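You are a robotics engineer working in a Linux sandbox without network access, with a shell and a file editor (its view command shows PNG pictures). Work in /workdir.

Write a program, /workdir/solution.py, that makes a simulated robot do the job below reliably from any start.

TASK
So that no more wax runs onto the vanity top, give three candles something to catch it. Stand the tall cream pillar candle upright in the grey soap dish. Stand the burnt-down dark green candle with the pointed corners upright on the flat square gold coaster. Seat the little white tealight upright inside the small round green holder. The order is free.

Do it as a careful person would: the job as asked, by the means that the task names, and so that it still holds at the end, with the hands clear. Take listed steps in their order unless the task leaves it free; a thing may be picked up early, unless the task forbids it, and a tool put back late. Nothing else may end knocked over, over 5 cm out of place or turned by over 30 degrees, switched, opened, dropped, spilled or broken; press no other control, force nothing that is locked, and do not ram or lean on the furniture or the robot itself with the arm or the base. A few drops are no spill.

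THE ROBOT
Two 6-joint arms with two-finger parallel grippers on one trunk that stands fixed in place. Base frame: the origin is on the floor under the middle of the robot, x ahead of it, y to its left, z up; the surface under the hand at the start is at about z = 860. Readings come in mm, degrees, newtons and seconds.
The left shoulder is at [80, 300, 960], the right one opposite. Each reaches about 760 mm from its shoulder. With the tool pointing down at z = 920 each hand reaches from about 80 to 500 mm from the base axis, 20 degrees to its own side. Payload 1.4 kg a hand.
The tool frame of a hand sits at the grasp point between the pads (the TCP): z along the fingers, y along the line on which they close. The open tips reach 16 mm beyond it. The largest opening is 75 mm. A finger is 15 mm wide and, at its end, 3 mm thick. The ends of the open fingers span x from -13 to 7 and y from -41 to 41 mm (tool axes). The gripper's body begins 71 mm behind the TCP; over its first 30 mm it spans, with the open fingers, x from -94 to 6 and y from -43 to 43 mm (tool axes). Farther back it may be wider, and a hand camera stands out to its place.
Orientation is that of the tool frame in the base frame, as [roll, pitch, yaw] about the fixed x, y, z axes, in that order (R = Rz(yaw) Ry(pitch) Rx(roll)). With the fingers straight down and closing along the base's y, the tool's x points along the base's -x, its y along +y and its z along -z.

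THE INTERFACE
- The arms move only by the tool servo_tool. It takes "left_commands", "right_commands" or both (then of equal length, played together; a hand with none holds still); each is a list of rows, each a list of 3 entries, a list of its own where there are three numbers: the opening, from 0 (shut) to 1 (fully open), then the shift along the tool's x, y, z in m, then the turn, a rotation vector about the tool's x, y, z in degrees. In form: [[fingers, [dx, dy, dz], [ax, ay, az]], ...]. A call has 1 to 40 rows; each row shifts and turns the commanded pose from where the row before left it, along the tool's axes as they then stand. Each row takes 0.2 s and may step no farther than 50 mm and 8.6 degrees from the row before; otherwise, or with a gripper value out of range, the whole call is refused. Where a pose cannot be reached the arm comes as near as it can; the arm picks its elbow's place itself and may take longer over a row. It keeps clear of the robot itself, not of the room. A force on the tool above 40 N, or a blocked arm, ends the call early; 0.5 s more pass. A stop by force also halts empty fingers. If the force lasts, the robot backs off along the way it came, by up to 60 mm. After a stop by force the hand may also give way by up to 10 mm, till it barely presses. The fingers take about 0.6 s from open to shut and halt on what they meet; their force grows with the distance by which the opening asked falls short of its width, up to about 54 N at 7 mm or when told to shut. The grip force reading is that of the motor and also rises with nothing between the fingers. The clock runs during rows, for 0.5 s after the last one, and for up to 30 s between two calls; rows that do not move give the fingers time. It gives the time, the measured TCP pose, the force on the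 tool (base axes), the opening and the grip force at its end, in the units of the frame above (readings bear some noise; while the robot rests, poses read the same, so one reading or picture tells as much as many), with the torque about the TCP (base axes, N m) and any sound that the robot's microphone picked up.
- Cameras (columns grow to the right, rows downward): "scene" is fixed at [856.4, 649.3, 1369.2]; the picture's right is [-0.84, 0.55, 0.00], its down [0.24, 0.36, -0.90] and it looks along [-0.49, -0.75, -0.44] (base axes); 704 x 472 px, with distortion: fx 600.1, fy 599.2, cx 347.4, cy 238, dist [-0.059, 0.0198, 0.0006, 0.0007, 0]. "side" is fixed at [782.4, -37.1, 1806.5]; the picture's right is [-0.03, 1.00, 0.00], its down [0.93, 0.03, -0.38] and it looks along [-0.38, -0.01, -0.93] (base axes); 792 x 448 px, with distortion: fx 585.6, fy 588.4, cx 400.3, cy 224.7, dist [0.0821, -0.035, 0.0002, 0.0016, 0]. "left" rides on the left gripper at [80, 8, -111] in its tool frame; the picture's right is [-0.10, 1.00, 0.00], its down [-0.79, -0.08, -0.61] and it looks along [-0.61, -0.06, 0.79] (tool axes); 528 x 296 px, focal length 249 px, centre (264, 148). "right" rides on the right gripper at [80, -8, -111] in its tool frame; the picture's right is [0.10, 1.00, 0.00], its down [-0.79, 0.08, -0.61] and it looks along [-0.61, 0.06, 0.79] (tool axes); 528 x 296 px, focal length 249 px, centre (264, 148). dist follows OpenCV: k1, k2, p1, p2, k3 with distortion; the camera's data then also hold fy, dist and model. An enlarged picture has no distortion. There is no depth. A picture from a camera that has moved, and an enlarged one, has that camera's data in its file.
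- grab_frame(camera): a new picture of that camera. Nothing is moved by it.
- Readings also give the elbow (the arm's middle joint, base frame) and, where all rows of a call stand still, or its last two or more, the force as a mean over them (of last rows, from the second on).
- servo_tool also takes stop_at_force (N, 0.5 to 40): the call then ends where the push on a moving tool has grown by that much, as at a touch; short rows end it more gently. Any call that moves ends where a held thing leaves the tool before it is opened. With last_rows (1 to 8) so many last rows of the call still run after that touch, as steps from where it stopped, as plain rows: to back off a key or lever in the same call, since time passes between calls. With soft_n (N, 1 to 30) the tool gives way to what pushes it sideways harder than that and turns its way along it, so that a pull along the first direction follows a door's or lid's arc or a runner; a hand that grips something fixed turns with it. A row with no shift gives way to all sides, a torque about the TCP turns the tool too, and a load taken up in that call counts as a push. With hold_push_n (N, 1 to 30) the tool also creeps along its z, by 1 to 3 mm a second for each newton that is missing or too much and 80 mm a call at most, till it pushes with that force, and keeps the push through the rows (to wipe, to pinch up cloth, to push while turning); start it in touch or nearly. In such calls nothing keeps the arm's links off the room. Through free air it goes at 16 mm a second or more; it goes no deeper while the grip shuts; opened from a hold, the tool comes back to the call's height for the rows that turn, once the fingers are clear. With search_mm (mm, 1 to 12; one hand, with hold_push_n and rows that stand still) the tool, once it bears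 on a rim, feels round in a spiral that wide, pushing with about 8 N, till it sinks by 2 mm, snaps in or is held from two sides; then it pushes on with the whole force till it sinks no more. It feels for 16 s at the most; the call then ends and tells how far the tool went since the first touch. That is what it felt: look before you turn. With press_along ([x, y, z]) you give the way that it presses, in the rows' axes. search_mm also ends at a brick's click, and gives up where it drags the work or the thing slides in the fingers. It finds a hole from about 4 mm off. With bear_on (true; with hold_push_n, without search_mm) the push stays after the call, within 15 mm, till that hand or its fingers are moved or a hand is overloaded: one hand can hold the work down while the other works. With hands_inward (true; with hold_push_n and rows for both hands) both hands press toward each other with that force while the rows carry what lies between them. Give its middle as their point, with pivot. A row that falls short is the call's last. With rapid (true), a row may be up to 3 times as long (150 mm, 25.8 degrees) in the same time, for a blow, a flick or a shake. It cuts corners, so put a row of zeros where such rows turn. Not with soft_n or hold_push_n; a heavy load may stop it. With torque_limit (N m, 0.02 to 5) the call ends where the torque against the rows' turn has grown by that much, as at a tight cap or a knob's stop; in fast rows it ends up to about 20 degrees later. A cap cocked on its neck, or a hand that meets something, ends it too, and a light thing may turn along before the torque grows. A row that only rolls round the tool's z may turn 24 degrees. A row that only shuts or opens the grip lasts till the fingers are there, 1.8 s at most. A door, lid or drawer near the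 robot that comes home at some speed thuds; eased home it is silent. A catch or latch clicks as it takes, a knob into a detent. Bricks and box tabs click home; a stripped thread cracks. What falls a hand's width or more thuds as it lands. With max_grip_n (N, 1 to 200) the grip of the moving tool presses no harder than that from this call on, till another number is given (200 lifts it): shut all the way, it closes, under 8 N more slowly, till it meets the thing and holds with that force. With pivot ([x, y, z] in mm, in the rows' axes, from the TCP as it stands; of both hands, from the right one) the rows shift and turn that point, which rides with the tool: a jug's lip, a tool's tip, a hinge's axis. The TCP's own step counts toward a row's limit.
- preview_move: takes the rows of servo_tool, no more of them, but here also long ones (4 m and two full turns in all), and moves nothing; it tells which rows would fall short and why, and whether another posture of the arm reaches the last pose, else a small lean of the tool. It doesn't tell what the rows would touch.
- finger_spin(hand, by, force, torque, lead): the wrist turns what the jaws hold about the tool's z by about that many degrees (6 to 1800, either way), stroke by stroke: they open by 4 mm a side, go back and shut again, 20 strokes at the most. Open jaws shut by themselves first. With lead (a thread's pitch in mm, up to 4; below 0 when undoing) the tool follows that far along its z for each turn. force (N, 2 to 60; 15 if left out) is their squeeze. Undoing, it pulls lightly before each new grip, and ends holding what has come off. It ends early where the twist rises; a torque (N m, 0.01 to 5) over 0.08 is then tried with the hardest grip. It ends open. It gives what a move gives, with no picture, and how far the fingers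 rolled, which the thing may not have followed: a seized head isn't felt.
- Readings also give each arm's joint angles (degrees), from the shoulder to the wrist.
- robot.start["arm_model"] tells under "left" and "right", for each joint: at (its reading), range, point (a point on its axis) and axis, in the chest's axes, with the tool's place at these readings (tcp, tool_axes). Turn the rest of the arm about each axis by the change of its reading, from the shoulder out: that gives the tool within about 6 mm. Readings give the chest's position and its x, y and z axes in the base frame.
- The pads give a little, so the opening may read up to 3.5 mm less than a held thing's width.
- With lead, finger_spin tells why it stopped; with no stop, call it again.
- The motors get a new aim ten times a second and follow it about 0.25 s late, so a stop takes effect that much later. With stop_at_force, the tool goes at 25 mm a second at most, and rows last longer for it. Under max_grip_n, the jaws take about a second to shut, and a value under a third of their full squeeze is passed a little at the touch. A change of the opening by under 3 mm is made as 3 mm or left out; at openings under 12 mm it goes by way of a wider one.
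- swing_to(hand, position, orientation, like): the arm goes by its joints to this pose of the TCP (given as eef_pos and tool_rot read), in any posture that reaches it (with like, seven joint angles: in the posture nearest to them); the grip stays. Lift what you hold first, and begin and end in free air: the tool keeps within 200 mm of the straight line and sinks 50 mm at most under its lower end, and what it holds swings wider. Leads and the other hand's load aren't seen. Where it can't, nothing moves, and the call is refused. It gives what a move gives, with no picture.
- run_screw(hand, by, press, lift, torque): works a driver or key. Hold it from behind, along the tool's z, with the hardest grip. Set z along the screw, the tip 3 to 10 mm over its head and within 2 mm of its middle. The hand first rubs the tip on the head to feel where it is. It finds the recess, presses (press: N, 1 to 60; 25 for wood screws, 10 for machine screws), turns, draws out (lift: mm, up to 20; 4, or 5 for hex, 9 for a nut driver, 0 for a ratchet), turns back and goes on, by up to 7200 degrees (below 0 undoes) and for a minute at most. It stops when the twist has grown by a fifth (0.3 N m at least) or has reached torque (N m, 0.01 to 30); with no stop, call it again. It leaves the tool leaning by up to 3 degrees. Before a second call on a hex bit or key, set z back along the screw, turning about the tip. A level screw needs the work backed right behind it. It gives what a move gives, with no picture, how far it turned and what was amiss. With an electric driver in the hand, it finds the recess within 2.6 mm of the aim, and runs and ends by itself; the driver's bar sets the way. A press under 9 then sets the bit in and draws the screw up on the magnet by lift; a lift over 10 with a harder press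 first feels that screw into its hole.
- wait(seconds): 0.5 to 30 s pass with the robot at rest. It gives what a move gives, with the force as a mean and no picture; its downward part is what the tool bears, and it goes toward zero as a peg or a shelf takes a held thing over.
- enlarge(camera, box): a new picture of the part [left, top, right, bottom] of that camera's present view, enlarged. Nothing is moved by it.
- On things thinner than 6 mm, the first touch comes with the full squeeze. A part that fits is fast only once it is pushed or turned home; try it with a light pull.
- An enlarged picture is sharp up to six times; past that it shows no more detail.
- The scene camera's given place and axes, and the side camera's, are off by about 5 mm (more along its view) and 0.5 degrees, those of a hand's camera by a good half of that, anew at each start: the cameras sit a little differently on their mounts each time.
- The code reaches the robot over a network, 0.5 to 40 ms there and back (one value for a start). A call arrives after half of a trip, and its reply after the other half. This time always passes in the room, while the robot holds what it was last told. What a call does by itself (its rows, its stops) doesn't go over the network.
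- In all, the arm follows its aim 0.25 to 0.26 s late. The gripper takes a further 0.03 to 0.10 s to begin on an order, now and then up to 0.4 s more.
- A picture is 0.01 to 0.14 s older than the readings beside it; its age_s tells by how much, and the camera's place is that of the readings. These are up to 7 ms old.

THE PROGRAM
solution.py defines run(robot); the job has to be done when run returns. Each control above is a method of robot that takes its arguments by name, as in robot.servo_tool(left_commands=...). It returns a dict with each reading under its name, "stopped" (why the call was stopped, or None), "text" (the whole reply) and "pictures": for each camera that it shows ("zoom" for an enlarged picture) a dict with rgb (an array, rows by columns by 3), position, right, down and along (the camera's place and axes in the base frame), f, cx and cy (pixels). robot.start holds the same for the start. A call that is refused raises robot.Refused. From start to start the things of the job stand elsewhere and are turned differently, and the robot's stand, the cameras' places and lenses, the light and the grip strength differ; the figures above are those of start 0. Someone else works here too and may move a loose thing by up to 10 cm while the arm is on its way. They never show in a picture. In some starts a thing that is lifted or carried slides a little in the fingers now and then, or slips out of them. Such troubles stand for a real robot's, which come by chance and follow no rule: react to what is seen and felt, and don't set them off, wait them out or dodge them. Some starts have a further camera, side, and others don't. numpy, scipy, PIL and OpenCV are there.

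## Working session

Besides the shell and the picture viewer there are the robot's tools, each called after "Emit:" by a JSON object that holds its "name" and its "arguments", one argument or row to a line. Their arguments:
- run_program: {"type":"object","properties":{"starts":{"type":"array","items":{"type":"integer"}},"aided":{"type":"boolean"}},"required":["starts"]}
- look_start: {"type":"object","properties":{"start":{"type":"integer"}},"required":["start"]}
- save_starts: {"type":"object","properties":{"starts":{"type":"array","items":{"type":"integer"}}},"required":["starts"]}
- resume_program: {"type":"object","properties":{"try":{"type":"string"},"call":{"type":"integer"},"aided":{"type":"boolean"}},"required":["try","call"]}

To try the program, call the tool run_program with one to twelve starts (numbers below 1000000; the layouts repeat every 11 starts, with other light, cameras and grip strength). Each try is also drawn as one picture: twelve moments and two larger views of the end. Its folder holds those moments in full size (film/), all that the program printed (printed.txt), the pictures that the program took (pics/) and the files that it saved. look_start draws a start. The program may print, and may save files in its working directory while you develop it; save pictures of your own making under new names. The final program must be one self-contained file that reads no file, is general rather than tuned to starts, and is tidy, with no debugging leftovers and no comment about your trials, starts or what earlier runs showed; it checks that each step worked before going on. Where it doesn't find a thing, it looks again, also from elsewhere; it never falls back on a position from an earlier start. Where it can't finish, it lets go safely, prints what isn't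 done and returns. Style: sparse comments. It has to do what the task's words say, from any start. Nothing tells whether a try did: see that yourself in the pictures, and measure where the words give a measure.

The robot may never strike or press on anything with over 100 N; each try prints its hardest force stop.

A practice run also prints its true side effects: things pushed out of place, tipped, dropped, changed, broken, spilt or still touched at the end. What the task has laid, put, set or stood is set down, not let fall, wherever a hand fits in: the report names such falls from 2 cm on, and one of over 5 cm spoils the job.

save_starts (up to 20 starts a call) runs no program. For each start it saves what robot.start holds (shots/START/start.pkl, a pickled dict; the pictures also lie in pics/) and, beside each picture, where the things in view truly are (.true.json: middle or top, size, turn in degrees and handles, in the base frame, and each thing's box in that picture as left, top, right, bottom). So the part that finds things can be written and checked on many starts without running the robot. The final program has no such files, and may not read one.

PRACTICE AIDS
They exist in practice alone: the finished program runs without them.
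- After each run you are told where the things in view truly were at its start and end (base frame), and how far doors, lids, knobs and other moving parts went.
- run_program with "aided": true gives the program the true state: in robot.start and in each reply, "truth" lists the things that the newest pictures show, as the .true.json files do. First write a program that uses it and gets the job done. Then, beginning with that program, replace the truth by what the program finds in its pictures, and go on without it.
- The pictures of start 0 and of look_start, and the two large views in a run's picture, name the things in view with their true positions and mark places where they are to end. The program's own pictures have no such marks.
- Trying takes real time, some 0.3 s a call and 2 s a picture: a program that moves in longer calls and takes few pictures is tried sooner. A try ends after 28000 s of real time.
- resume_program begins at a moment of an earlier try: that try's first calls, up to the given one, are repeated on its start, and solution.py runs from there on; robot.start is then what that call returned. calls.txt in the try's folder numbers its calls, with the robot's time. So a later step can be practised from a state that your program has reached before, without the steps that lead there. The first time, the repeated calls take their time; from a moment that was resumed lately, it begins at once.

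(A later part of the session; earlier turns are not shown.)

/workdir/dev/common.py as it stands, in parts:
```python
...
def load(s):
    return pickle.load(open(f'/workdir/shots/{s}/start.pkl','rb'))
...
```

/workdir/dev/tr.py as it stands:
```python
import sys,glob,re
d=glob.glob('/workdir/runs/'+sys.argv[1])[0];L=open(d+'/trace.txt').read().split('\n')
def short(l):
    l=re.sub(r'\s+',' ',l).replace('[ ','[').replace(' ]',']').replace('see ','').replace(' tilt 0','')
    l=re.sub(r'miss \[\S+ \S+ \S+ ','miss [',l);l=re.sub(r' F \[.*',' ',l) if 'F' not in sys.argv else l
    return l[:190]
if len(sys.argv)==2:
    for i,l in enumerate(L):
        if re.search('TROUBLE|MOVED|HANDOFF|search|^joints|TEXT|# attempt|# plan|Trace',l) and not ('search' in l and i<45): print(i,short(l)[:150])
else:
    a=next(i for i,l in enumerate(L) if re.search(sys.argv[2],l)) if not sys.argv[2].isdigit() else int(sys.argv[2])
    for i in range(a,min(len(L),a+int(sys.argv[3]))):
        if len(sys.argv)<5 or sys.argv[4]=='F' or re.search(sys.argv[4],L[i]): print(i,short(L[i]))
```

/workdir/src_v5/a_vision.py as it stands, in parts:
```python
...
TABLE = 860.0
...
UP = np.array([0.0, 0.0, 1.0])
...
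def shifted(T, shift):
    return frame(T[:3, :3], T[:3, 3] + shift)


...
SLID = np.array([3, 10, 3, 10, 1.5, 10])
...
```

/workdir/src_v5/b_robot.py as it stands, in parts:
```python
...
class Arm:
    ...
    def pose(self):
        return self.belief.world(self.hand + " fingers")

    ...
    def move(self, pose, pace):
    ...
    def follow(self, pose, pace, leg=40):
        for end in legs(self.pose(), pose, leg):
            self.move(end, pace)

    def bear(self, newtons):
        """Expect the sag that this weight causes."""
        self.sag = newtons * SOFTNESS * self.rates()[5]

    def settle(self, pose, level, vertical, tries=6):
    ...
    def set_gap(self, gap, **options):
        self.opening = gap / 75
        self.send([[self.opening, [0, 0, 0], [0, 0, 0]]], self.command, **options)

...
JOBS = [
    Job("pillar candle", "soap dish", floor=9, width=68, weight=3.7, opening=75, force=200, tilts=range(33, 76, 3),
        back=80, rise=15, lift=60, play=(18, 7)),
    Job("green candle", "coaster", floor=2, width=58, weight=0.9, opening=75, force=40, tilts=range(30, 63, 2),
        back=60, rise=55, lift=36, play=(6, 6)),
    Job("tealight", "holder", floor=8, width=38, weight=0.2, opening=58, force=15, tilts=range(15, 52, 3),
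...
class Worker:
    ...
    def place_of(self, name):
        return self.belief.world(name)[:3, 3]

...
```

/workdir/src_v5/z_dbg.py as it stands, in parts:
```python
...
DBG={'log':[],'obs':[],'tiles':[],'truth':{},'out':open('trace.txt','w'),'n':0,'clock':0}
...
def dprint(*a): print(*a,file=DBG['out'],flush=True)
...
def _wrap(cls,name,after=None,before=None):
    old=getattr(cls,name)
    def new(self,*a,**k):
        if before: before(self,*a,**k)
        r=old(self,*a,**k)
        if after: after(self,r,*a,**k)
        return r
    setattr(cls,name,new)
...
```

Emit:
{"name": "run_program", "arguments": {
  "starts": [104,100,102],
  "aided": true
}}

```text
start 104: the program ran to its end; ended at 126 s after 125 calls; force stops 0; side effects: none; picture: runs/025_start104/film.png
truly, at the start (base frame, mm): pillar candle middle [625.0, 158.0, 919.0], turned -75.0 degrees; soap dish middle [434.0, 319.0, 872.0], turned -9.0 degrees; burnt-down candle middle [600.0, -32.0, 892.0], turned -90.0 degrees; candle coaster middle [540.0, -170.0, 861.0], turned -90.0 degrees; tealight middle [457.0, 69.0, 868.0], turned -150.0 degrees; tealight holder top [378.0, 89.0, 868.0], turned -174.0 degrees; lighter safety slide middle [440.0, -434.0, 882.0], slid to 0.0 (shut 0.0, open 10.0); candle lighter middle [440.0, -504.0, 870.0], turned -90.0 degrees; plastic scraper middle [520.0, -435.0, 867.0], turned -90.0 degrees; lighter button middle [440.0, -484.0, 884.0], slid to -0.0 (shut 0.0, open 5.0); tealight holder middle [378.0, 89.0, 873.0], turned -174.0 degrees; small dish middle [655.0, -295.0, 875.0], turned -90.0 degrees; corner cabinet drawer middle [650.0, -455.0, 737.0], slid to 0.0 (shut 0.0, open 615.0); hair dryer middle [716.0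, -539.0, 883.0], turned -90.0 degrees; face cloth middle [468.0, 648.0, 863.0], its own corners [[375.0, 745.0, 863.0], [369.0, 561.0, 864.0], [555.0, 554.0, 863.0], [560.0, 738.0, 863.0]], 100% lying open; bath oil bottle middle [789.0, -291.0, 919.0], turned -125.0 degrees
truly, at the end (base frame, mm): pillar candle middle [436.0, 319.0, 929.0], turned -60.0 degrees; soap dish middle [434.0, 319.0, 872.0], turned -9.0 degrees; burnt-down candle middle [600.0, -32.0, 892.0], turned -90.0 degrees; candle coaster middle [540.0, -170.0, 861.0], turned -90.0 degrees; tealight middle [457.0, 69.0, 868.0], turned -150.0 degrees; tealight holder top [378.0, 89.0, 868.0], turned -174.0 degrees; candle lighter middle [440.0, -504.0, 870.0], turned -90.0 degrees; lighter button middle [440.0, -484.0, 884.0], slid to -0.0 (shut 0.0, open 5.0); tealight holder middle [378.0, 89.0, 873.0], turned -174.0 degrees; plastic scraper middle [520.0, -435.0, 867.0], turned -90.0 degrees; small dish middle [655.0, -295.0, 875.0], turned -90.0 degrees; face cloth middle [468.0, 648.0, 863.0], its own corners [[375.0, 745.0, 863.0], [369.0, 561.0, 864.0], [555.0, 554.0, 863.0], [560.0, 738.0, 863.0]], 100% lying open; vanity light switch middle [150.0, -735.0, 1175.0], turned to 25.0 degrees (shut -25.0, open 25.0)
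truly, parts that move: lighter safety slide slides from 0 (shut) to 10 (open) mm: 0 at the start, 0 to 0 on the way, 0 at the end; lighter button slides from 0 (shut) to 5 (open) mm: -0 at the start, -0 to -0 on the way, -0 at the end; corner cabinet drawer slides from 0 (shut) to 615 (open) mm: 0 at the start, 0 to 0 on the way, 0 at the end; cool shot button slides from 0 (shut) to 4 (open) mm: -0 at the start, -0 to -0 on the way, -0 at the end; vanity light switch turns from -25 (shut) to 25 (open) degrees: 25 at the start, 25 to 25 on the way, 25 at the end; top vanity drawer slides from 0 (shut) to 615 (open) mm: 0 at the start, 0 to 0 on the way, 0 at the end; candle warmer switch slides from 0 (shut) to 17 (open) mm: 0 at the start, 0 to 0 on the way, 0 at the end; spray bottle trigger turns from 0 (shut) to 20 (open) degrees: -0 at the start, -0 to -0 on the way, -0 at the end
Done: the pillar candle onto the soap dish
calls 125 pics 80 clock 121.3 cpu 52

start 100: the program ran to its end; ended at 117 s after 104 calls; force stops 0; side effects: none; picture: runs/025_start100/film.png
truly, at the start (base frame, mm): pillar candle middle [586.0, 113.0, 919.0], turned -100.0 degrees; soap dish middle [543.0, 306.0, 872.0], turned 87.0 degrees; burnt-down candle middle [600.0, -32.0, 892.0], turned -90.0 degrees; candle coaster middle [540.0, -170.0, 861.0], turned -90.0 degrees; tealight middle [500.0, -69.0, 868.0], turned 107.0 degrees; tealight holder top [493.0, 98.0, 868.0], turned -11.0 degrees; lighter safety slide middle [440.0, -434.0, 882.0], slid to 0.0 (shut 0.0, open 10.0); candle lighter middle [440.0, -504.0, 870.0], turned -90.0 degrees; plastic scraper middle [520.0, -435.0, 867.0], turned -90.0 degrees; lighter button middle [440.0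, -484.0, 884.0], slid to -0.0 (shut 0.0, open 5.0); tealight holder middle [493.0, 98.0, 873.0], turned -11.0 degrees; small dish middle [655.0, -295.0, 875.0], turned -90.0 degrees; corner cabinet drawer middle [650.0, -455.0, 737.0], slid to 0.0 (shut 0.0, open 615.0); candle snuffer middle [713.0, 190.0, 877.0], turned 88.0 degrees; face cloth middle [468.0, 648.0, 863.0], its own corners [[375.0, 745.0, 863.0], [369.0, 561.0, 864.0], [555.0, 554.0, 863.0], [560.0, 738.0, 863.0]], 100% lying open; top vanity drawer middle [651.0, 80.0, 742.0], slid to 0.0 (shut 0.0, open 615.0)
truly, at the end (base frame, mm): pillar candle middle [546.0, 310.0, 929.0], turned -80.0 degrees; soap dish middle [543.0, 306.0, 872.0], turned 87.0 degrees; burnt-down candle middle [600.0, -32.0, 892.0], turned -90.0 degrees; candle coaster middle [540.0, -170.0, 861.0], turned -90.0 degrees; tealight middle [500.0, -69.0, 868.0], turned 107.0 degrees; tealight holder top [493.0, 98.0, 868.0], turned -11.0 degrees; lighter safety slide middle [440.0, -434.0, 882.0], slid to 0.0 (shut 0.0, open 10.0); candle lighter middle [440.0, -504.0, 870.0], turned -90.0 degrees; lighter button middle [440.0, -484.0, 884.0], slid to -0.0 (shut 0.0, open 5.0); plastic scraper middle [520.0, -435.0, 867.0], turned -90.0 degrees; tealight holder middle [493.0, 98.0, 873.0], turned -11.0 degrees; face cloth middle [468.0, 648.0, 863.0], its own corners [[375.0, 745.0, 863.0], [369.0, 561.0, 864.0], [555.0, 554.0, 863.0], [560.0, 738.0, 863.0]], 100% lying open; small dish middle [655.0, -295.0, 875.0], turned -90.0 degrees
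truly, parts that move: lighter safety slide slides from 0 (shut) to 10 (open) mm: 0 at the start, 0 to 0 on the way, 0 at the end; lighter button slides from 0 (shut) to 5 (open) mm: -0 at the start, -0 to -0 on the way, -0 at the end; corner cabinet drawer slides from 0 (shut) to 615 (open) mm: 0 at the start, 0 to 0 on the way, 0 at the end; top vanity drawer slides from 0 (shut) to 615 (open) mm: 0 at the start, 0 to 0 on the way, 0 at the end; spray bottle trigger turns from 0 (shut) to 20 (open) degrees: -0 at the start, -0 to -0 on the way, -0 at the end
Done: the pillar candle onto the soap dish
calls 104 pics 57 clock 111.2 cpu 43

start 102: the program ran to its end; ended at 160 s after 142 calls; force stops 0; side effects: none; picture: runs/025_start102/film.png
truly, at the start (base frame, mm): pillar candle middle [617.0, 230.0, 919.0], turned 68.0 degrees; soap dish middle [412.0, 340.0, 872.0], turned 60.0 degrees; burnt-down candle middle [600.0, 18.0, 892.0], turned -90.0 degrees; candle coaster middle [540.0, -120.0, 861.0], turned -90.0 degrees; tealight middle [433.0, 9.0, 868.0], turned -47.0 degrees; tealight holder top [410.0, 114.0, 868.0], turned -121.0 degrees; lighter safety slide middle [440.0, -384.0, 882.0], slid to 0.0 (shut 0.0, open 10.0); candle lighter middle [440.0, -454.0, 870.0], turned -90.0 degrees; lighter button middle [440.0, -434.0, 884.0], slid to -0.0 (shut 0.0, open 5.0); plastic scraper middle [520.0, -385.0, 867.0], turned -90.0 degrees; tealight holder middle [410.0, 114.0, 873.0], turned -121.0 degrees; small dish middle [655.0, -245.0, 875.0], turned -90.0 degrees; corner cabinet drawer middle [650.0, -405.0, 737.0], slid to 0.0 (shut 0.0, open 615.0); hair dryer middle [716.0, -489.0, 883.0], turned -90.0 degrees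; cool shot button middle [701.0, -508.0, 887.0], slid to -0.0 (shut 0.0, open 4.0); bath oil bottle middle [789.0, -241.0, 919.0], turned -125.0 degrees
truly, at the end (base frame, mm): pillar candle middle [413.0, 340.0, 929.0], turned 83.0 degrees; soap dish middle [412.0, 340.0, 872.0], turned 60.0 degrees; burnt-down candle middle [600.0, 18.0, 892.0], turned -90.0 degrees; candle coaster middle [540.0, -120.0, 861.0], turned -90.0 degrees; tealight middle [433.0, 9.0, 868.0], turned -47.0 degrees; tealight holder top [410.0, 114.0, 868.0], turned -121.0 degrees; lighter button middle [440.0, -434.0, 884.0], slid to -0.0 (shut 0.0, open 5.0); candle lighter middle [440.0, -454.0, 870.0], turned -90.0 degrees; tealight holder middle [410.0, 114.0, 873.0], turned -121.0 degrees; plastic scraper middle [520.0, -385.0, 867.0], turned -90.0 degrees; small dish middle [655.0, -245.0, 875.0], turned -90.0 degrees; hair dryer middle [716.0, -489.0, 883.0], turned -90.0 degrees
truly, parts that move: lighter safety slide slides from 0 (shut) to 10 (open) mm: 0 at the start, 0 to 0 on the way, 0 at the end; lighter button slides from 0 (shut) to 5 (open) mm: -0 at the start, -0 to -0 on the way, -0 at the end; corner cabinet drawer slides from 0 (shut) to 615 (open) mm: 0 at the start, 0 to 0 on the way, 0 at the end; cool shot button slides from 0 (shut) to 4 (open) mm: -0 at the start, -0 to -0 on the way, -0 at the end; top vanity drawer slides from 0 (shut) to 615 (open) mm: 0 at the start, 0 to 0 on the way, 0 at the end
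Done: the pillar candle onto the soap dish
calls 142 pics 91 clock 154.8 cpu 75
```

```bash
cd /workdir/dev; for s in 104 100 102; do echo == $s; python tr.py 025_start$s FORCED 22 'mv|pillar|#' | cut -c1-170; done
```

```text
== 104
107 # FORCED SLIDE
108  c63 75s mv l n1 at [585. 192.1 982.5] miss [-1.5 0.8 3.8] sag [-1.9 -1.3 -2.6] gap 66.2 5.5 
109  c64 77s mv l n1 at [585.4 191.7 982.6] miss [-1.1 0.4 3.9] sag [-1.9 -1.3 -2.3] gap 63.2 50.7 
110  t63 c65 pillar left q0.91 c0.56 k0.8 ok [584.2 192.4 906.3] yaw1 lean0.2 d0.0 err [2.5 6.3 -0.2] H [-0.3 1. 0.5 -1.5 6.8 0.8]
113  c68 79s mv l n4 at [555.8 217.9 983.7] miss [-0.7 0.1 5.] sag [-1.7 -1.1 -2.7] gap 63.2 50.4 
114  t66 c69 pillar left q0.90 c0.56 k0.8 ok [554.1 218.2 907.1] yaw4 lean0.4 d0.0 err [2.4 7. -0.4] H [-0.3 1. 0.5 -1.6 6.6 0.8]
117  c72 82s mv l n4 at [526.2 243.9 982.3] miss [-0.2 -0.2 3.6] sag [-1.6 -1.1 -2.7] gap 63.2 50.0 
118  t69 c73 pillar left q0.93 c0.56 k0.8 ok [524.8 244.2 905.9] yaw7 lean0.2 d0.0 err [2. 6.2 -0.6] H [-0.3 1. 0.5 -1.7 6.4 0.7]
121  c76 85s mv l n4 at [496.5 271.1 982.2] miss [0.2 0.7 3.6] sag [-1.4 -1. -2.7] gap 63.2 50.5 
122  t72 c77 pillar left q0.91 c0.56 k0.8 ok [495.3 271.4 906.] yaw9 lean0.2 d0.0 err [1.3 6.6 -0.5] H [-0.3 1. 0.5 -1.8 6.1 0.6]
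124  c79 87s mv l n4 at [466.6 295.9 980.7] miss [0.2 -0.8 2.1] sag [-1.3 -1.1 -2.6] gap 63.2 49.8 
125  t74 c80 pillar left q0.94 c0.56 k0.8 ok [465.2 295.3 904.4] yaw12 lean0.5 d0.0 err [1.1 5.9 -1.1] tilt 1 H [-0.3 1. 0.5 -1.9 5.9 0.5]
127  c82 90s mv l n4 at [439.3 322.2 983.1] miss [3. -0.8 4.5] sag [-1.3 -0.8 -2.6] gap 63.2 50.4 
128  t76 c83 pillar left q0.91 c0.56 k0.7 ok [438.7 321.7 906.6] yaw15 lean0.8 d0.0 err [1.1 6.3 -0.9] tilt 1 H [-0.3 1. 0.5 -1.9 5.7 0.4]
== 100
85 # FORCED SLIDE
86  c50 60s mv l n1 at [570.9 151.5 967.9] miss [0.5 0.6 1.2] sag [-1.8 -0.9 -2.1] gap 65.9 6.4 
87  c51 61s mv l n1 at [570.9 151.6 967.9] miss [0.5 0.7 1.2] sag [-1.8 -0.9 -2.1] gap 62.9 58.4 
88  t49 c52 pillar left q0.92 c0.61 k0.9 ok [570.4 150.7 896.7] yaw1 lean0.6 d0.1 err [1.1 -2.7 1.2] H [0.7 -0.5 0.2 0.8 -6.8 -1.1]
91  c55 64s mv l n4 at [563.7 190.4 968.1] miss [-0. 1.1 0.7] sag [-1.9 -0.7 -2.4] gap 62.9 58.2 
92  t52 c56 pillar left q0.90 c0.61 k0.9 ok [563. 189.9 896.8] yaw5 lean0.3 d0.0 err [1.1 -2.8 0.3] H [0.7 -0.5 0.2 0.7 -6.7 -1.1]
95  c59 67s mv l n4 at [556.1 226.1 969.5] miss [-1. -1.7 1.5] sag [-1.6 -1. -2.3] gap 62.9 58.9 
96  t55 c60 pillar left q0.96 c0.61 k0.8 ok [555.6 225.8 898.5] yaw9 lean0.3 d0.1 err [1.6 -2.9 1.] H [0.7 -0.5 0.2 0.6 -6.6 -1.1]
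98  c62 69s mv l n4 at [551.8 267.5 968.7] miss [1.5 1.2 0.2] sag [-1.8 -0.9 -2.2] gap 62.9 58.6 
99  t57 c63 pillar left q0.91 c0.61 k0.8 ok [551.4 267.1 897.8] yaw13 lean0.2 d0.1 err [1.4 -2.7 0.3] H [0.7 -0.5 0.2 0.5 -6.6 -1.1]
101  c65 72s mv l n4 at [545.1 304.1 971.] miss [1.5 -0.6 1.8] sag [-1.8 -0.6 -2.2] gap 62.9 58.5 
102  t59 c66 pillar left q0.93 c0.61 k0.8 ok [544.7 303.5 899.9] yaw17 lean0.2 d0.1 err [1.6 -2.3 0.4] H [0.7 -0.5 0.2 0.5 -6.6 -1.1]
104 # line_up left pillar candle 17.14330427853736
105  t61 c68 pillar scene q0.75 c0.76 k0.4 ok [543.8 302.4 900.6] yaw17 lean0.2 d1.6 err [0.6 -3.8 1.1] 
== 102
150 # FORCED SLIDE
151  c86 108s mv l n1 at [562.8 250.5 974.9] miss [-0.3 2. 5.4] sag [-2. -0.8 -2.3] gap 66.7 5.8 
152  c87 109s mv l n1 at [562.6 250. 974.7] miss [-0.5 1.5 5.2] sag [-2. -0.8 -2.3] gap 63.7 56.4 
153  t92 c88 pillar left q0.93 c0.61 k0.9 ok [564.7 249.8 900.6] yaw3 lean0.2 d0.1 err [-8.2 -0.3 2.1] H [0.9 3.7 0.2 11.5 2. 1.9]
156  c91 112s mv l n4 at [530.8 265.1 973.9] miss [-0.1 -1.5 3.6] sag [-1.8 -0.9 -2.2] gap 63.7 57.1 
157  t95 c92 pillar left q0.96 c0.61 k0.9 ok [532.7 265.3 900.] yaw5 lean0.1 d0.1 err [-8.4 0.2 1.5] H [0.8 3.7 0.2 11.2 1.9 1.4]
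160  c95 115s mv l n4 at [497.9 285.2 975.6] miss [-0.6 0.4 4.6] sag [-1.6 -0.9 -2.4] gap 63.7 57.1 
161  t98 c96 pillar left q0.96 c0.61 k0.9 ok [499.8 285.2 901.1] yaw7 lean0.1 d0.1 err [-8.3 0.2 1.6] H [0.8 3.7 0.2 10.8 1.8 1.]
164  c99 118s mv l n4 at [466.4 302.4 975.2] miss [0.1 -0.6 3.5] sag [-1.5 -0.7 -2.5] gap 63.7 56.4 
165  t101 c100 pillar left q0.94 c0.61 k0.9 ok [468.4 302.3 901.] yaw10 lean0.1 d0.1 err [-8.6 0.5 1.5] H [0.8 3.7 0.2 10.5 1.7 0.6]
168  c103 121s mv l n4 at [433.5 320.2 974.7] miss [-0.5 -1. 2.3] sag [-1.2 -1. -2.3] gap 63.7 56.3 
169  t104 c104 pillar left q0.93 c0.61 k0.8 ok [435.5 319.7 900.5] yaw12 lean0.5 d0.1 err [-8.7 0.2 2.] tilt 1 H [0.8 3.7 0.2 10.2 1.6 0.2]
171  c106 124s mv l n4 at [403.5 337.3 977.4] miss [1.8 -2. 4.3] sag [-1.2 -0.7 -2.4] gap 63.7 56.3 
```

```bash
cd /workdir; cat > src/z_test.py <<'EOF'


# ======== forced-slide test (development only)
del JOBS[1:]
_left = {'n': 2}
def _force(self, arm, job, cameras=None):
    if cameras and arm.load:
        _left['n'] -= 1
        if _left['n'] == 0:
            dprint('# FORCED SLIDE')
            sag = arm.sag
            arm.follow(shifted(arm.pose(), UP * (TABLE + 2 - self.place_of(job.candle)[2])), 5, 14)
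            arm.bear(0); arm.move(arm.pose(), 4)
            arm.set_gap(75)
            h = 104 + int(abs(DBG['log'][0][2]['pictures']['scene']['position'][1]) * 10) % 12
            goal = shifted(arm.pose(), UP * (TABLE + h - arm.pose()[2, 3]))
            arm.follow(goal, 5, 14); arm.settle(goal, 2, 2)
            arm.set_gap(0, max_grip_n=job.force)
            arm.sag = sag
            dprint('# SLID', h)
_wrap(Worker, 'watch', None, _force)
EOF
cat src/a_vision.py src/b_robot.py src/z_dbg.py src/z_test.py > solution.py; python -m py_compile solution.py
```

```text
(no output)
```

Emit:
{"name": "run_program", "arguments": {
  "starts": [104,100,102],
  "aided": true
}}

```text
start 104: the program ran to its end; ended at 182 s after 160 calls; force stops 0; side effects: none; picture: runs/026_start104/film.png
truly, at the start (base frame, mm): pillar candle middle [625.0, 158.0, 919.0], turned -75.0 degrees; soap dish middle [434.0, 319.0, 872.0], turned -9.0 degrees; burnt-down candle middle [600.0, -32.0, 892.0], turned -90.0 degrees; candle coaster middle [540.0, -170.0, 861.0], turned -90.0 degrees; tealight middle [457.0, 69.0, 868.0], turned -150.0 degrees; tealight holder top [378.0, 89.0, 868.0], turned -174.0 degrees; lighter safety slide middle [440.0, -434.0, 882.0], slid to 0.0 (shut 0.0, open 10.0); candle lighter middle [440.0, -504.0, 870.0], turned -90.0 degrees; plastic scraper middle [520.0, -435.0, 867.0], turned -90.0 degrees; lighter button middle [440.0, -484.0, 884.0], slid to -0.0 (shut 0.0, open 5.0); tealight holder middle [378.0, 89.0, 873.0], turned -174.0 degrees; small dish middle [655.0, -295.0, 875.0], turned -90.0 degrees; corner cabinet drawer middle [650.0, -455.0, 737.0], slid to 0.0 (shut 0.0, open 615.0); hair dryer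 middle [716.0, -539.0, 883.0], turned -90.0 degrees; face cloth middle [468.0, 648.0, 863.0], its own corners [[375.0, 745.0, 863.0], [369.0, 561.0, 864.0], [555.0, 554.0, 863.0], [560.0, 738.0, 863.0]], 100% lying open; bath oil bottle middle [789.0, -291.0, 919.0], turned -125.0 degrees
truly, at the end (base frame, mm): pillar candle middle [435.0, 319.0, 929.0], turned -62.0 degrees; soap dish middle [434.0, 319.0, 872.0], turned -9.0 degrees; burnt-down candle middle [600.0, -32.0, 892.0], turned -90.0 degrees; candle coaster middle [540.0, -170.0, 861.0], turned -90.0 degrees; tealight middle [457.0, 69.0, 868.0], turned -150.0 degrees; tealight holder top [378.0, 89.0, 868.0], turned -174.0 degrees; candle lighter middle [440.0, -504.0, 870.0], turned -90.0 degrees; lighter button middle [440.0, -484.0, 884.0], slid to -0.0 (shut 0.0, open 5.0); tealight holder middle [378.0, 89.0, 873.0], turned -174.0 degrees; plastic scraper middle [520.0, -435.0, 867.0], turned -90.0 degrees; small dish middle [655.0, -295.0, 875.0], turned -90.0 degrees; face cloth middle [468.0, 648.0, 863.0], its own corners [[375.0, 745.0, 863.0], [369.0, 561.0, 864.0], [555.0, 554.0, 863.0], [560.0, 738.0, 863.0]], 100% lying open; vanity light switch middle [150.0, -735.0, 1175.0], turned to 25.0 degrees (shut -25.0, open 25.0)
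truly, parts that move: lighter safety slide slides from 0 (shut) to 10 (open) mm: 0 at the start, 0 to 0 on the way, 0 at the end; lighter button slides from 0 (shut) to 5 (open) mm: -0 at the start, -0 to -0 on the way, -0 at the end; corner cabinet drawer slides from 0 (shut) to 615 (open) mm: 0 at the start, 0 to 0 on the way, 0 at the end; cool shot button slides from 0 (shut) to 4 (open) mm: -0 at the start, -0 to -0 on the way, -0 at the end; vanity light switch turns from -25 (shut) to 25 (open) degrees: 25 at the start, 25 to 25 on the way, 25 at the end; top vanity drawer slides from 0 (shut) to 615 (open) mm: 0 at the start, 0 to 0 on the way, 0 at the end; candle warmer switch slides from 0 (shut) to 17 (open) mm: 0 at the start, 0 to 0 on the way, 0 at the end; spray bottle trigger turns from 0 (shut) to 20 (open) degrees: -0 at the start, -0 to -0 on the way, -0 at the end
Hitch: the left arm stopped: stopped in row 6 (left hand): the held thing left the tool; the commanded pose is now the measured one
Done: the pillar candle onto the soap dish
calls 160 pics 90 clock 177.8 cpu 63

start 100: the program ran to its end; ended at 187 s after 154 calls; force stops 0; side effects: none; picture: runs/026_start100/film.png
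truly, at the start (base frame, mm): pillar candle middle [586.0, 113.0, 919.0], turned -100.0 degrees; soap dish middle [543.0, 306.0, 872.0], turned 87.0 degrees; burnt-down candle middle [600.0, -32.0, 892.0], turned -90.0 degrees; candle coaster middle [540.0, -170.0, 861.0], turned -90.0 degrees; tealight middle [500.0, -69.0, 868.0], turned 107.0 degrees; tealight holder top [493.0, 98.0, 868.0], turned -11.0 degrees; lighter safety slide middle [440.0, -434.0, 882.0], slid to 0.0 (shut 0.0, open 10.0); candle lighter middle [440.0, -504.0, 870.0], turned -90.0 degrees; plastic scraper middle [520.0, -435.0, 867.0], turned -90.0 degrees; lighter button middle [440.0, -484.0, 884.0], slid to -0.0 (shut 0.0, open 5.0); tealight holder middle [493.0, 98.0, 873.0], turned -11.0 degrees; small dish middle [655.0, -295.0, 875.0], turned -90.0 degrees; corner cabinet drawer middle [650.0, -455.0, 737.0], slid to 0.0 (shut 0.0, open 615.0); candle snuffer middle [713.0, 190.0, 877.0], turned 88.0 degrees; face cloth middle [468.0, 648.0, 863.0], its own corners [[375.0, 745.0, 863.0], [369.0, 561.0, 864.0], [555.0, 554.0, 863.0], [560.0, 738.0, 863.0]], 100% lying open; top vanity drawer middle [651.0, 80.0, 742.0], slid to 0.0 (shut 0.0, open 615.0)
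truly, at the end (base frame, mm): pillar candle middle [544.0, 308.0, 929.0], turned -80.0 degrees; soap dish middle [543.0, 306.0, 872.0], turned 87.0 degrees; burnt-down candle middle [600.0, -32.0, 892.0], turned -90.0 degrees; candle coaster middle [540.0, -170.0, 861.0], turned -90.0 degrees; tealight middle [500.0, -69.0, 868.0], turned 107.0 degrees; tealight holder top [491.0, 97.0, 868.0], turned -9.0 degrees; lighter safety slide middle [440.0, -434.0, 882.0], slid to 0.0 (shut 0.0, open 10.0); candle lighter middle [440.0, -504.0, 870.0], turned -90.0 degrees; lighter button middle [440.0, -484.0, 884.0], slid to -0.0 (shut 0.0, open 5.0); plastic scraper middle [520.0, -435.0, 867.0], turned -90.0 degrees; tealight holder middle [491.0, 97.0, 873.0], turned -9.0 degrees; small dish middle [655.0, -295.0, 875.0], turned -90.0 degrees; face cloth middle [468.0, 648.0, 863.0], its own corners [[375.0, 745.0, 863.0], [369.0, 561.0, 864.0], [555.0, 554.0, 863.0], [560.0, 738.0, 863.0]], 100% lying open
truly, parts that move: lighter safety slide slides from 0 (shut) to 10 (open) mm: 0 at the start, 0 to 0 on the way, 0 at the end; lighter button slides from 0 (shut) to 5 (open) mm: -0 at the start, -0 to -0 on the way, -0 at the end; corner cabinet drawer slides from 0 (shut) to 615 (open) mm: 0 at the start, 0 to 0 on the way, 0 at the end; top vanity drawer slides from 0 (shut) to 615 (open) mm: 0 at the start, 0 to 0 on the way, 0 at the end; spray bottle trigger turns from 0 (shut) to 20 (open) degrees: -0 at the start, -0 to -0 on the way, -0 at the end
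Hitch: the pillar candle slipped out
Done: the pillar candle onto the soap dish
calls 154 pics 76 clock 182.2 cpu 61

start 102: the program ran to its end; ended at 178 s after 151 calls; force stops 0; side effects: none; picture: runs/026_start102/film.png
truly, at the start (base frame, mm): pillar candle middle [617.0, 230.0, 919.0], turned 68.0 degrees; soap dish middle [412.0, 340.0, 872.0], turned 60.0 degrees; burnt-down candle middle [600.0, 18.0, 892.0], turned -90.0 degrees; candle coaster middle [540.0, -120.0, 861.0], turned -90.0 degrees; tealight middle [433.0, 9.0, 868.0], turned -47.0 degrees; tealight holder top [410.0, 114.0, 868.0], turned -121.0 degrees; lighter safety slide middle [440.0, -384.0, 882.0], slid to 0.0 (shut 0.0, open 10.0); candle lighter middle [440.0, -454.0, 870.0], turned -90.0 degrees; lighter button middle [440.0, -434.0, 884.0], slid to -0.0 (shut 0.0, open 5.0); plastic scraper middle [520.0, -385.0, 867.0], turned -90.0 degrees; tealight holder middle [410.0, 114.0, 873.0], turned -121.0 degrees; small dish middle [655.0, -245.0, 875.0], turned -90.0 degrees; corner cabinet drawer middle [650.0, -405.0, 737.0], slid to 0.0 (shut 0.0, open 615.0); hair dryer middle [716.0, -489.0, 883.0], turned -90.0 degrees; cool shot button middle [701.0, -508.0, 887.0], slid to -0.0 (shut 0.0, open 4.0); bath oil bottle middle [789.0, -241.0, 919.0], turned -125.0 degrees
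truly, at the end (base frame, mm): pillar candle middle [412.0, 340.0, 929.0], turned 82.0 degrees; soap dish middle [412.0, 340.0, 872.0], turned 60.0 degrees; burnt-down candle middle [600.0, 18.0, 892.0], turned -90.0 degrees; candle coaster middle [540.0, -120.0, 861.0], turned -90.0 degrees; tealight middle [433.0, 9.0, 868.0], turned -47.0 degrees; tealight holder top [410.0, 114.0, 868.0], turned -121.0 degrees; lighter button middle [440.0, -434.0, 884.0], slid to -0.0 (shut 0.0, open 5.0); candle lighter middle [440.0, -454.0, 870.0], turned -90.0 degrees; plastic scraper middle [520.0, -385.0, 867.0], turned -90.0 degrees; tealight holder middle [410.0, 114.0, 873.0], turned -121.0 degrees; small dish middle [655.0, -245.0, 875.0], turned -90.0 degrees; hair dryer middle [716.0, -489.0, 883.0], turned -90.0 degrees
truly, parts that move: lighter safety slide slides from 0 (shut) to 10 (open) mm: 0 at the start, 0 to 0 on the way, 0 at the end; lighter button slides from 0 (shut) to 5 (open) mm: -0 at the start, -0 to -0 on the way, -0 at the end; corner cabinet drawer slides from 0 (shut) to 615 (open) mm: 0 at the start, 0 to 0 on the way, 0 at the end; cool shot button slides from 0 (shut) to 4 (open) mm: -0 at the start, -0 to -0 on the way, -0 at the end; top vanity drawer slides from 0 (shut) to 615 (open) mm: 0 at the start, 0 to 0 on the way, 0 at the end; vanity light switch turns from -25 (shut) to 25 (open) degrees: 25 at the start, 25 to 25 on the way, 25 at the end
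Done: the pillar candle onto the soap dish
calls 151 pics 92 clock 172.1 cpu 78
```

```bash
cd /workdir/dev; for s in 104 100 102; do echo == $s; python tr.py 026_start$s 'SLID ' 30 'mv|pillar|#' | cut -c1-170; done
```

```text
== 104
100 # SLID 110
101  t51 c66 pillar left q0.72 c0.56 k0.8 ok [581.8 191. 894.4] yaw2 lean0.3 d0.8 err [1.9 6.3 33.9] H [-0.4 0.8 0.5 -1.6 6.9 0.4]
104  c69 89s mv l n12 at [588.9 191.3 978.7] miss [-0.6 -0.3 -0.9] sag [-1.9 -1.1 -2.6] gap 63.2 49.5 
106 # TROUBLE the left arm stopped: stopped in row 6 (left hand): the held thing left the tool; the commanded pose is now the measured one
107 # let_go left pillar candle
108 # withdraw left pillar candle
109  c71 92s mv l n1 at [571.5 215.2 1011.] miss [0. 0. 0.1] sag [-0. -0. -0.] gap 0.0 39.2 
110  c72 94s mv l n1 at [571.5 215.3 1011.] miss [-0. 0. 0.1] sag [-0. -0. -0.] gap 75.0 0.1 
111  c73 96s mv l n3 at [545.2 218.7 1018.1] miss [0.1 -0.2 2.1] sag [0.1 0. -0.] gap 75.0 0.0 
112  c74 97s mv l n3 at [518.9 223. 1021.7] miss [0.2 0.4 0.7] sag [0.2 -0. 0.1] gap 75.0 0.1 
113  c75 98s mv l n3 at [494.1 226.4 1027.7] miss [1.8 0.1 1.7] sag [0.1 0.2 0.2] gap 75.0 0.1 
114  t54 c76 pillar left q1.00 c0.54 k0.9 ok [564.5 214.3 860.2] yaw5 lean0.4 d11.4 err [5.1 5.2 0.7] H [-0.5 0.4 0.5 -3.6 6.5 2.7]
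115  c77 100s mv l n1 at [497.1 226.3 1027.6] miss [4.9 -0. 1.7] sag [0.1 0.3 0.2] gap 75.0 0.0 
116 # park left
117  c78 102s mv l n8 at [293.5 329.5 1066.8] miss [-6.5 -0.5 -3.2] sag [0.6 -0.8 0.3] gap 75.0 0.0 
119  t56 c79 pillar scene q0.95 c1.00 k0.9 ok [562.9 214.3 860.3] yaw5 lean0.6 d1.6 err [3.7 4.8 0.8] 
120  t57 c80 pillar side q1.00 c1.00 k0.9 ok [563. 214.2 860.3] yaw5 lean0.2 d0.1 err [3.9 5.1 0.8] 
123 # survey
125  t61 c82 pillar scene q0.95 c1.00 k0.9 ok [562.4 214.3 860.4] yaw5 lean0.2 d0.1 err [3.3 5.2 0.9] 
== 100
101 # SLID 110
102 # TROUBLE the pillar candle slipped out
103 # let_go left pillar candle
104 # withdraw left pillar candle
105  c65 86s mv l n1 at [578.8 111. 974.3] miss [0.1 0.1 -0.2] sag [-0. -0. -0.] gap 0.0 44.8 
106  c66 89s mv l n1 at [579.1 111.1 974.4] miss [0.4 0.2 -0.1] sag [-0. -0. 0.] gap 74.4 0.0 
107  c67 90s mv l n3 at [553.7 119.6 980.] miss [-0.1 -0. 0.5] sag [0. -0. -0.1] gap 74.4 0.1 
108  c68 92s mv l n3 at [528.4 128.9 982.5] miss [-0.1 0.9 -2.] sag [0. -0.4 0.1] gap 74.4 0.0 
109  c69 93s mv l n3 at [503.3 136.6 989.3] miss [0. 0.1 -0.2] sag [-0.1 -0.3 0.] gap 74.4 0.0 
110  t49 c70 pillar left q1.00 c0.69 k0.9 ok [561.8 117.6 854.5] yaw-1 lean1.0 d12.7 err [6.9 -6.8 -5.] H [0.1 -1.3 -0.5 -1.2 -6.8 6.8]
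111  c71 95s mv l n1 at [507.3 134.3 1001.] miss [4.1 -2.2 11.5] sag [-0.1 -0.3 -0.] gap 74.4 0.1 
112 # park left
113  c72 96s mv l n1 at [507.2 134.3 1008.4] miss [-0.1 0. -2.6] sag [-0.1 -0.8 0.5] gap 74.4 0.0 
114  c73 100s mv l n10 at [303.5 331.6 1075.5] miss [3.5 1.6 5.5] sag [0.5 -1.2 0.7] gap 74.4 0.1 
115  t50 c74 pillar scene q0.98 c1.00 k0.6 ok [558.2 120.5 860.6] yaw-1 lean0.4 d7.6 err [3.9 -4.2 1.1] 
117  t52 c75 pillar side q1.00 c1.00 k0.9 ok [557.8 121.4 860.2] yaw-1 lean0.2 d1.0 err [3.7 -3.5 0.7] 
119 # survey
123  t57 c76 pillar scene q0.98 c1.00 k0.8 ok [557.8 121.4 860.3] yaw-1 lean0.2 d0.1 err [3.6 -3.5 0.8] 
127  t61 c77 pillar side q1.00 c1.00 k0.9 ok [557.9 121.5 860.3] yaw-1 lean0.2 d0.1 err [3.7 -3.4 0.8] 
== 102
160 # SLID 112
161  t91 c96 pillar left q0.70 c0.66 k0.8 ok [560.2 247.6 895.5] yaw3 lean0.7 d0.7 err [-9.1 -1.4 35.] H [0.8 3.7 0.3 11.6 1.1 1.6]
164  c99 128s mv l n4 at [533.3 266.8 978.] miss [-0.5 0.4 3.1] sag [-1.7 -1. -2.4] gap 63.5 57.6 
165  t94 c100 pillar left q0.92 c0.64 k0.9 ok MOVED [535.8 266.6 867.7] yaw5 lean1.2 d35.0 err [-8.4 -0.2 2.2] tilt 1 H [0.8 3.8 0.3 11.2 1.1 1.1]
168  c103 132s mv l n6 at [535.5 265.6 1011.] miss [1.7 -0.8 0.9] sag [-1.5 -1.1 -2.2] gap 63.5 57.8 
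169  c104 134s mv l n4 at [500.5 284.3 1012.9] miss [-0.5 -0.4 2.8] sag [-1.5 -1. -2.4] gap 63.5 58.0 
170  t97 c105 pillar left q0.88 c0.64 k1.0 ok [501.5 284.1 902.] yaw8 lean0.3 d0.2 err [-7.8 -0.8 1.5] H [0.8 3.8 0.3 10.4 0.9 1.1]
173  c108 136s mv l n4 at [468.9 303.8 1014.] miss [0.6 0.9 3.7] sag [-1.4 -0.9 -2.4] gap 63.5 58.4 
174  t100 c109 pillar left q0.98 c0.64 k1.0 ok [470.1 303.8 903.1] yaw10 lean0.5 d0.0 err [-8.3 -1.1 2.6] H [0.8 3.8 0.3 10.1 0.8 0.7]
177  c112 139s mv l n4 at [435.9 320.2 1014.2] miss [0.3 -0.9 3.9] sag [-1.2 -0.9 -2.3] gap 63.5 58.1 
178  t103 c113 pillar left q0.98 c0.64 k1.0 ok [437.1 319.5 903.3] yaw12 lean0.7 d0.1 err [-8.5 -0. 1.8] tilt 1 H [0.8 3.8 0.3 9.8 0.6 0.3]
181  c116 142s mv l n4 at [402.9 338.6 1012.8] miss [-0. -0.8 2.6] sag [-0.9 -1.1 -2.1] gap 63.5 57.7 
182  t106 c117 pillar left q0.94 c0.64 k0.9 ok [404.2 338.4 901.9] yaw15 lean0.6 d0.1 err [-8.4 -0.3 2.4] tilt 1 H [0.9 3.7 0.2 9.5 0.2 -0.1]
184 # line_up left pillar candle 14.42971590211949
185  t108 c119 pillar scene q0.90 c0.90 k0.9 ok [404.6 338.3 900.3] yaw15 lean0.7 d1.6 err [-8. -0.2 0.8] tilt 1 
187  t110 c120 pillar left q0.94 c0.64 k0.9 ok [404.6 338.3 900.3] yaw15 lean0.7 d0.0 err [-8. -0.2 0.8] tilt 1 H [1. 3.8 0.1 10.2 0.5 1.4]
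188  c121 145s mv l n4 at [402. 338.5 1001.] miss [-0.8 -0.6 -1.8] sag [-1.1 -1.1 -2.2] gap 63.5 57.8 
189  c122 146s mv l n3 at [402.3 339.2 1002.2] miss [-0.5 0. -0.6] sag [-1.2 -1.1 -2.4] gap 63.5 57.9 
```

```bash
cd /workdir/dev; python tr.py 026_start100 '# lift' 45 'mv|pillar|#' | cut -c1-150 | head -34; python - <<'EOF'
import pickle,numpy as np
L=pickle.load(open('/workdir/runs/026_start100/log.pkl','rb'))
last=None
for i,(k,kw,r) in enumerate(L[:80]):
    for t in r.get('truth') or []:
        if t['name'] in('pillar candle','tealight holder') and 'centre' in t and i>38: print(i,t['name'][:8],t['centre'],t.get('tilt'),end='; ')
EOF
```

```text
70 # lift left pillar candle
71  c38 53s mv l n11 at [584.2 111.6 958.8] miss [2.9 -0.8 10.2] sag [-1.2 -0.8 -1.8] gap 62.9 58.5 
72  c39 54s mv l n2 at [581.2 112.6 959.4] miss [4.6 -1.5 -1.2] sag [-1.4 -1. -0.7] gap 62.9 58.9 
73  c40 56s mv l n1 at [576.9 113.2 959.9] miss [0.4 -0.9 -0.7] sag [-1.5 -1. -0.5] gap 62.9 59.0 
74  t42 c41 pillar scene q0.71 c0.86 k0.4 ok HANDOFF [572.1 113.1 863.2] yaw-1 lean1.7 d21.6 err [2.7 -5.5 1.7] tilt 2 
77  t45 c43 pillar left q0.83 c0.59 k0.9 ok [570.9 113.8 862.6] yaw-1 lean1.8 d0.2 err [1.6 -4.8 1.1] tilt 2 H [-0.2 0.5 -0.4 10.1 -6.6 14.6]
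78 # carry left pillar candle [544.5 304.3 898.3]
79  c44 59s mv l n2 at [573. 114. 961.] miss [-4.1 2.2 1.9] sag [-1.4 -1.5 -1.] gap 62.9 58.5 
80  t46 c45 pillar left q0.96 c0.68 k0.9 ok MOVED [564.9 116.9 861.2] yaw-1 lean1.7 d23.5 err [0.4 -3.9 -18.3] tilt 2 H [-0.2 0.6 -0.4 9.7 -6.5 13.7]
83  c48 62s mv l n6 at [577.8 112.1 979.1] miss [-0.6 0.7 -4.3] sag [-1.8 -1.2 -1.5] gap 62.9 58.4 
84  c49 63s mv l n2 at [578.8 111.1 1009.5] miss [0.4 -0.3 6.1] sag [-1.4 -1.1 -1.6] gap 62.9 58.7 
85 # FORCED SLIDE
86  c50 65s mv l n3 at [579. 110.6 979.6] miss [0.2 -0.4 -18.2] sag [-2. -0.7 -1.9] gap 62.9 58.7 
87  c51 66s mv l n2 at [578.2 111.7 986.] miss [-0.7 0.6 -0.2] sag [-1.8 -1. -1.9] gap 62.9 58.8 
88  c52 68s mv l n3 at [578.5 111. 973.9] miss [-0.3 -0. -0.6] sag [-2.1 -0.6 -2.3] gap 62.9 59.2 
89  c53 69s mv l n3 at [577.1 111.4 961.7] miss [-1.7 0.4 -1.2] sag [-1.8 -1.3 -1.9] gap 62.9 59.0 
90  c54 72s mv l n9 at [567. 114.9 947.2] miss [-10.1 3.5 -14.5] sag [-0.9 -1. -1.1] gap 62.9 58.6 
91  c55 73s mv l n1 at [576.5 111.3 953.9] miss [-0.6 -0.1 -7.8] sag [-0.9 -0.5 0.] gap 74.7 0.1 
92  c56 75s mv l n2 at [579.7 110.1 971.9] miss [3.2 -1.3 10.] sag [-0.7 0. 0.2] gap 74.7 0.0 
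93  c57 76s mv l n1 at [576.8 111.4 972.1] miss [0.4 0. 2.1] sag [-0.3 -0.4 0.6] gap 74.7 0.1 
94  c58 77s mv l n1 at [576.5 111.5 972.1] miss [0. 0.2 2.1] sag [-0.4 0.2 0.1] gap 74.7 0.1 
95  c59 78s mv l n2 at [575.9 110.9 967.2] miss [-0.6 -0.5 -2.8] sag [-0.1 -0.3 0.4] gap 74.7 0.0 
96  c60 79s mv l n1 at [575.1 111.7 967.1] miss [-1.4 0.4 -2.9] sag [-0.1 -0.4 0.3] gap 74.7 0.0 
97  c61 80s mv l n1 at [576.3 111.4 972.2] miss [-0.1 0.1 2.2] sag [-0.1 -0.1 -0.1] gap 74.7 0.1 
98  c62 82s mv l n3 at [576.8 110.5 966.7] miss [0.4 -0.9 -3.3] sag [-0.1 -0.6 0.3] gap 74.7 0.0 
99  c63 84s mv l n3 at [575.9 111.4 972.1] miss [-0.6 0. 2.1] sag [-0.1 -0.4 0.1] gap 74.7 0.1 
100  c64 85s mv l n1 at [578.7 110.9 974.5] miss [2.2 -0.4 4.5] sag [-0.1 -0.4 0.6] gap 0.0 44.1 
101 # SLID 110
102 # TROUBLE the pillar candle slipped out
103 # let_go left pillar candle
104 # withdraw left pillar candle
105  c65 86s mv l n1 at [578.8 111. 974.3] miss [0.1 0.1 -0.2] sag [-0. -0. -0.] gap 0.0 44.8 
106  c66 89s mv l n1 at [579.1 111.1 974.4] miss [0.4 0.2 -0.1] sag [-0. -0. 0.] gap 74.4 0.0 
107  c67 90s mv l n3 at [553.7 119.6 980.] miss [-0.1 -0. 0.5] sag [0. -0. -0.1] gap 74.4 0.1 
39 pillar c [575.0, 117.0, 920.0] 1; 39 tealight [493.0, 98.0, 873.0] 0; 40 pillar c [571.0, 118.0, 921.0] 2; 40 tealight [493.0, 98.0, 873.0] 0; 41 pillar c [571.0, 118.0, 921.0] 2; 41 tealight [493.0, 98.0, 873.0] 0; 42 pillar c [571.0, 118.0, 921.0] 2; 42 tealight [493.0, 98.0, 873.0] 0; 43 pillar c [571.0, 118.0, 921.0] 2; 43 tealight [493.0, 98.0, 873.0] 0; 44 pillar c [566.0, 120.0, 939.0] 2; 44 tealight [493.0, 98.0, 873.0] 0; 45 pillar c [566.0, 120.0, 939.0] 2; 45 tealight [493.0, 98.0, 873.0] 0; 46 pillar c [566.0, 120.0, 939.0] 1; 46 tealight [493.0, 98.0, 873.0] 0; 47 pillar c [566.0, 120.0, 939.0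] 1; 47 tealight [493.0, 98.0, 873.0] 0; 48 pillar c [571.0, 118.0, 956.0] 3; 48 tealight [493.0, 98.0, 873.0] 0; 49 pillar c [573.0, 117.0, 987.0] 1; 49 tealight [493.0, 98.0, 873.0] 0; 50 pillar c [572.0, 117.0, 956.0] 3; 50 tealight [493.0, 98.0, 873.0] 0; 51 pillar c [571.0, 117.0, 962.0] 1; 51 tealight [493.0, 98.0, 873.0] 0; 52 pillar c [572.0, 117.0, 950.0] 2; 52 tealight [493.0, 98.0, 873.0] 0; 53 pillar c [570.0, 118.0, 938.0] 1; 53 tealight [493.0, 98.0, 873.0] 0; 54 pillar c [559.0, 122.0, 924.0] 4; 54 tealight [493.0, 98.0, 873.0] 0; 55 pillar c [556.0, 123.0, 919.0] 0; 55 tealight [493.0, 98.0, 873.0] 0; 56 pillar c [556.0, 123.0, 919.0] 0; 56 tealight [493.0, 98.0, 873.0] 0; 57 pillar c [556.0, 123.0, 919.0] 0; 57 tealight [493.0, 98.0, 873.0] 0; 58 pillar c [556.0, 123.0, 919.0] 0; 58 tealight [493.0, 98.0, 873.0] 0; 59 pillar c [556.0, 123.0, 919.0] 0; 59 tealight [493.0, 98.0, 873.0] 0; 60 pillar c [556.0, 123.0, 919.0] 0; 60 tealight [493.0, 98.0, 873.0] 0; 61 pillar c [556.0, 123.0, 919.0] 0; 61 tealight [493.0, 98.0, 873.0] 0; 62 pillar c [556.0, 123.0, 919.0] 0; 62 tealight [493.0, 98.0, 873.0] 0; 63 pillar c [556.0, 123.0, 919.0] 0; 63 tealight [493.0, 98.0, 873.0] 0; 64 pillar c [554.0, 125.0, 919.0] 0; 64 tealight [493.0, 98.0, 873.0] 0; 65 pillar c [554.0, 125.0, 919.0] 0; 65 tealight [493.0, 98.0, 873.0] 0; 66 pillar c [554.0, 125.0, 919.0] 0; 66 tealight [493.0, 98.0, 873.0] 0; 67 pillar c [554.0, 125.0, 919.0] 0; 67 tealight [493.0, 98.0, 873.0] 0; 68 pillar c [554.0, 125.0, 919.0] 0; 68 tealight [493.0, 98.0, 873.0] 0; 69 pillar c [554.0, 125.0, 919.0] 0; 69 tealight [493.0, 98.0, 873.0] 0; 70 pillar c [554.0, 125.0, 919.0] 0; 70 tealight [493.0, 98.0, 873.0] 0; 71 pillar c [554.0, 125.0, 919.0] 0; 71 tealight [493.0, 98.0, 873.0] 0; 72 pillar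 c [554.0, 125.0, 919.0] 0; 72 tealight [493.0, 98.0, 873.0] 0; 73 pillar c [554.0, 125.0, 919.0] 0; 73 tealight [493.0, 98.0, 873.0] 0; 74 pillar c [554.0, 125.0, 919.0] 0; 74 tealight [493.0, 98.0, 873.0] 0; 75 pillar c [554.0, 125.0, 919.0] 0; 75 tealight [493.0, 98.0, 873.0] 0; 76 pillar c [554.0, 125.0, 919.0] 0; 76 tealight [493.0, 98.0, 873.0] 0; 77 pillar c [554.0, 125.0, 919.0] 0; 77 tealight [493.0, 98.0, 873.0] 0; 78 pillar c [554.0, 125.0, 919.0] 0; 78 tealight [493.0, 98.0, 873.0] 0; 79 pillar c [554.0, 125.0, 919.0] 0; 79 tealight [493.0, 98.0, 873.0] 0; 
```

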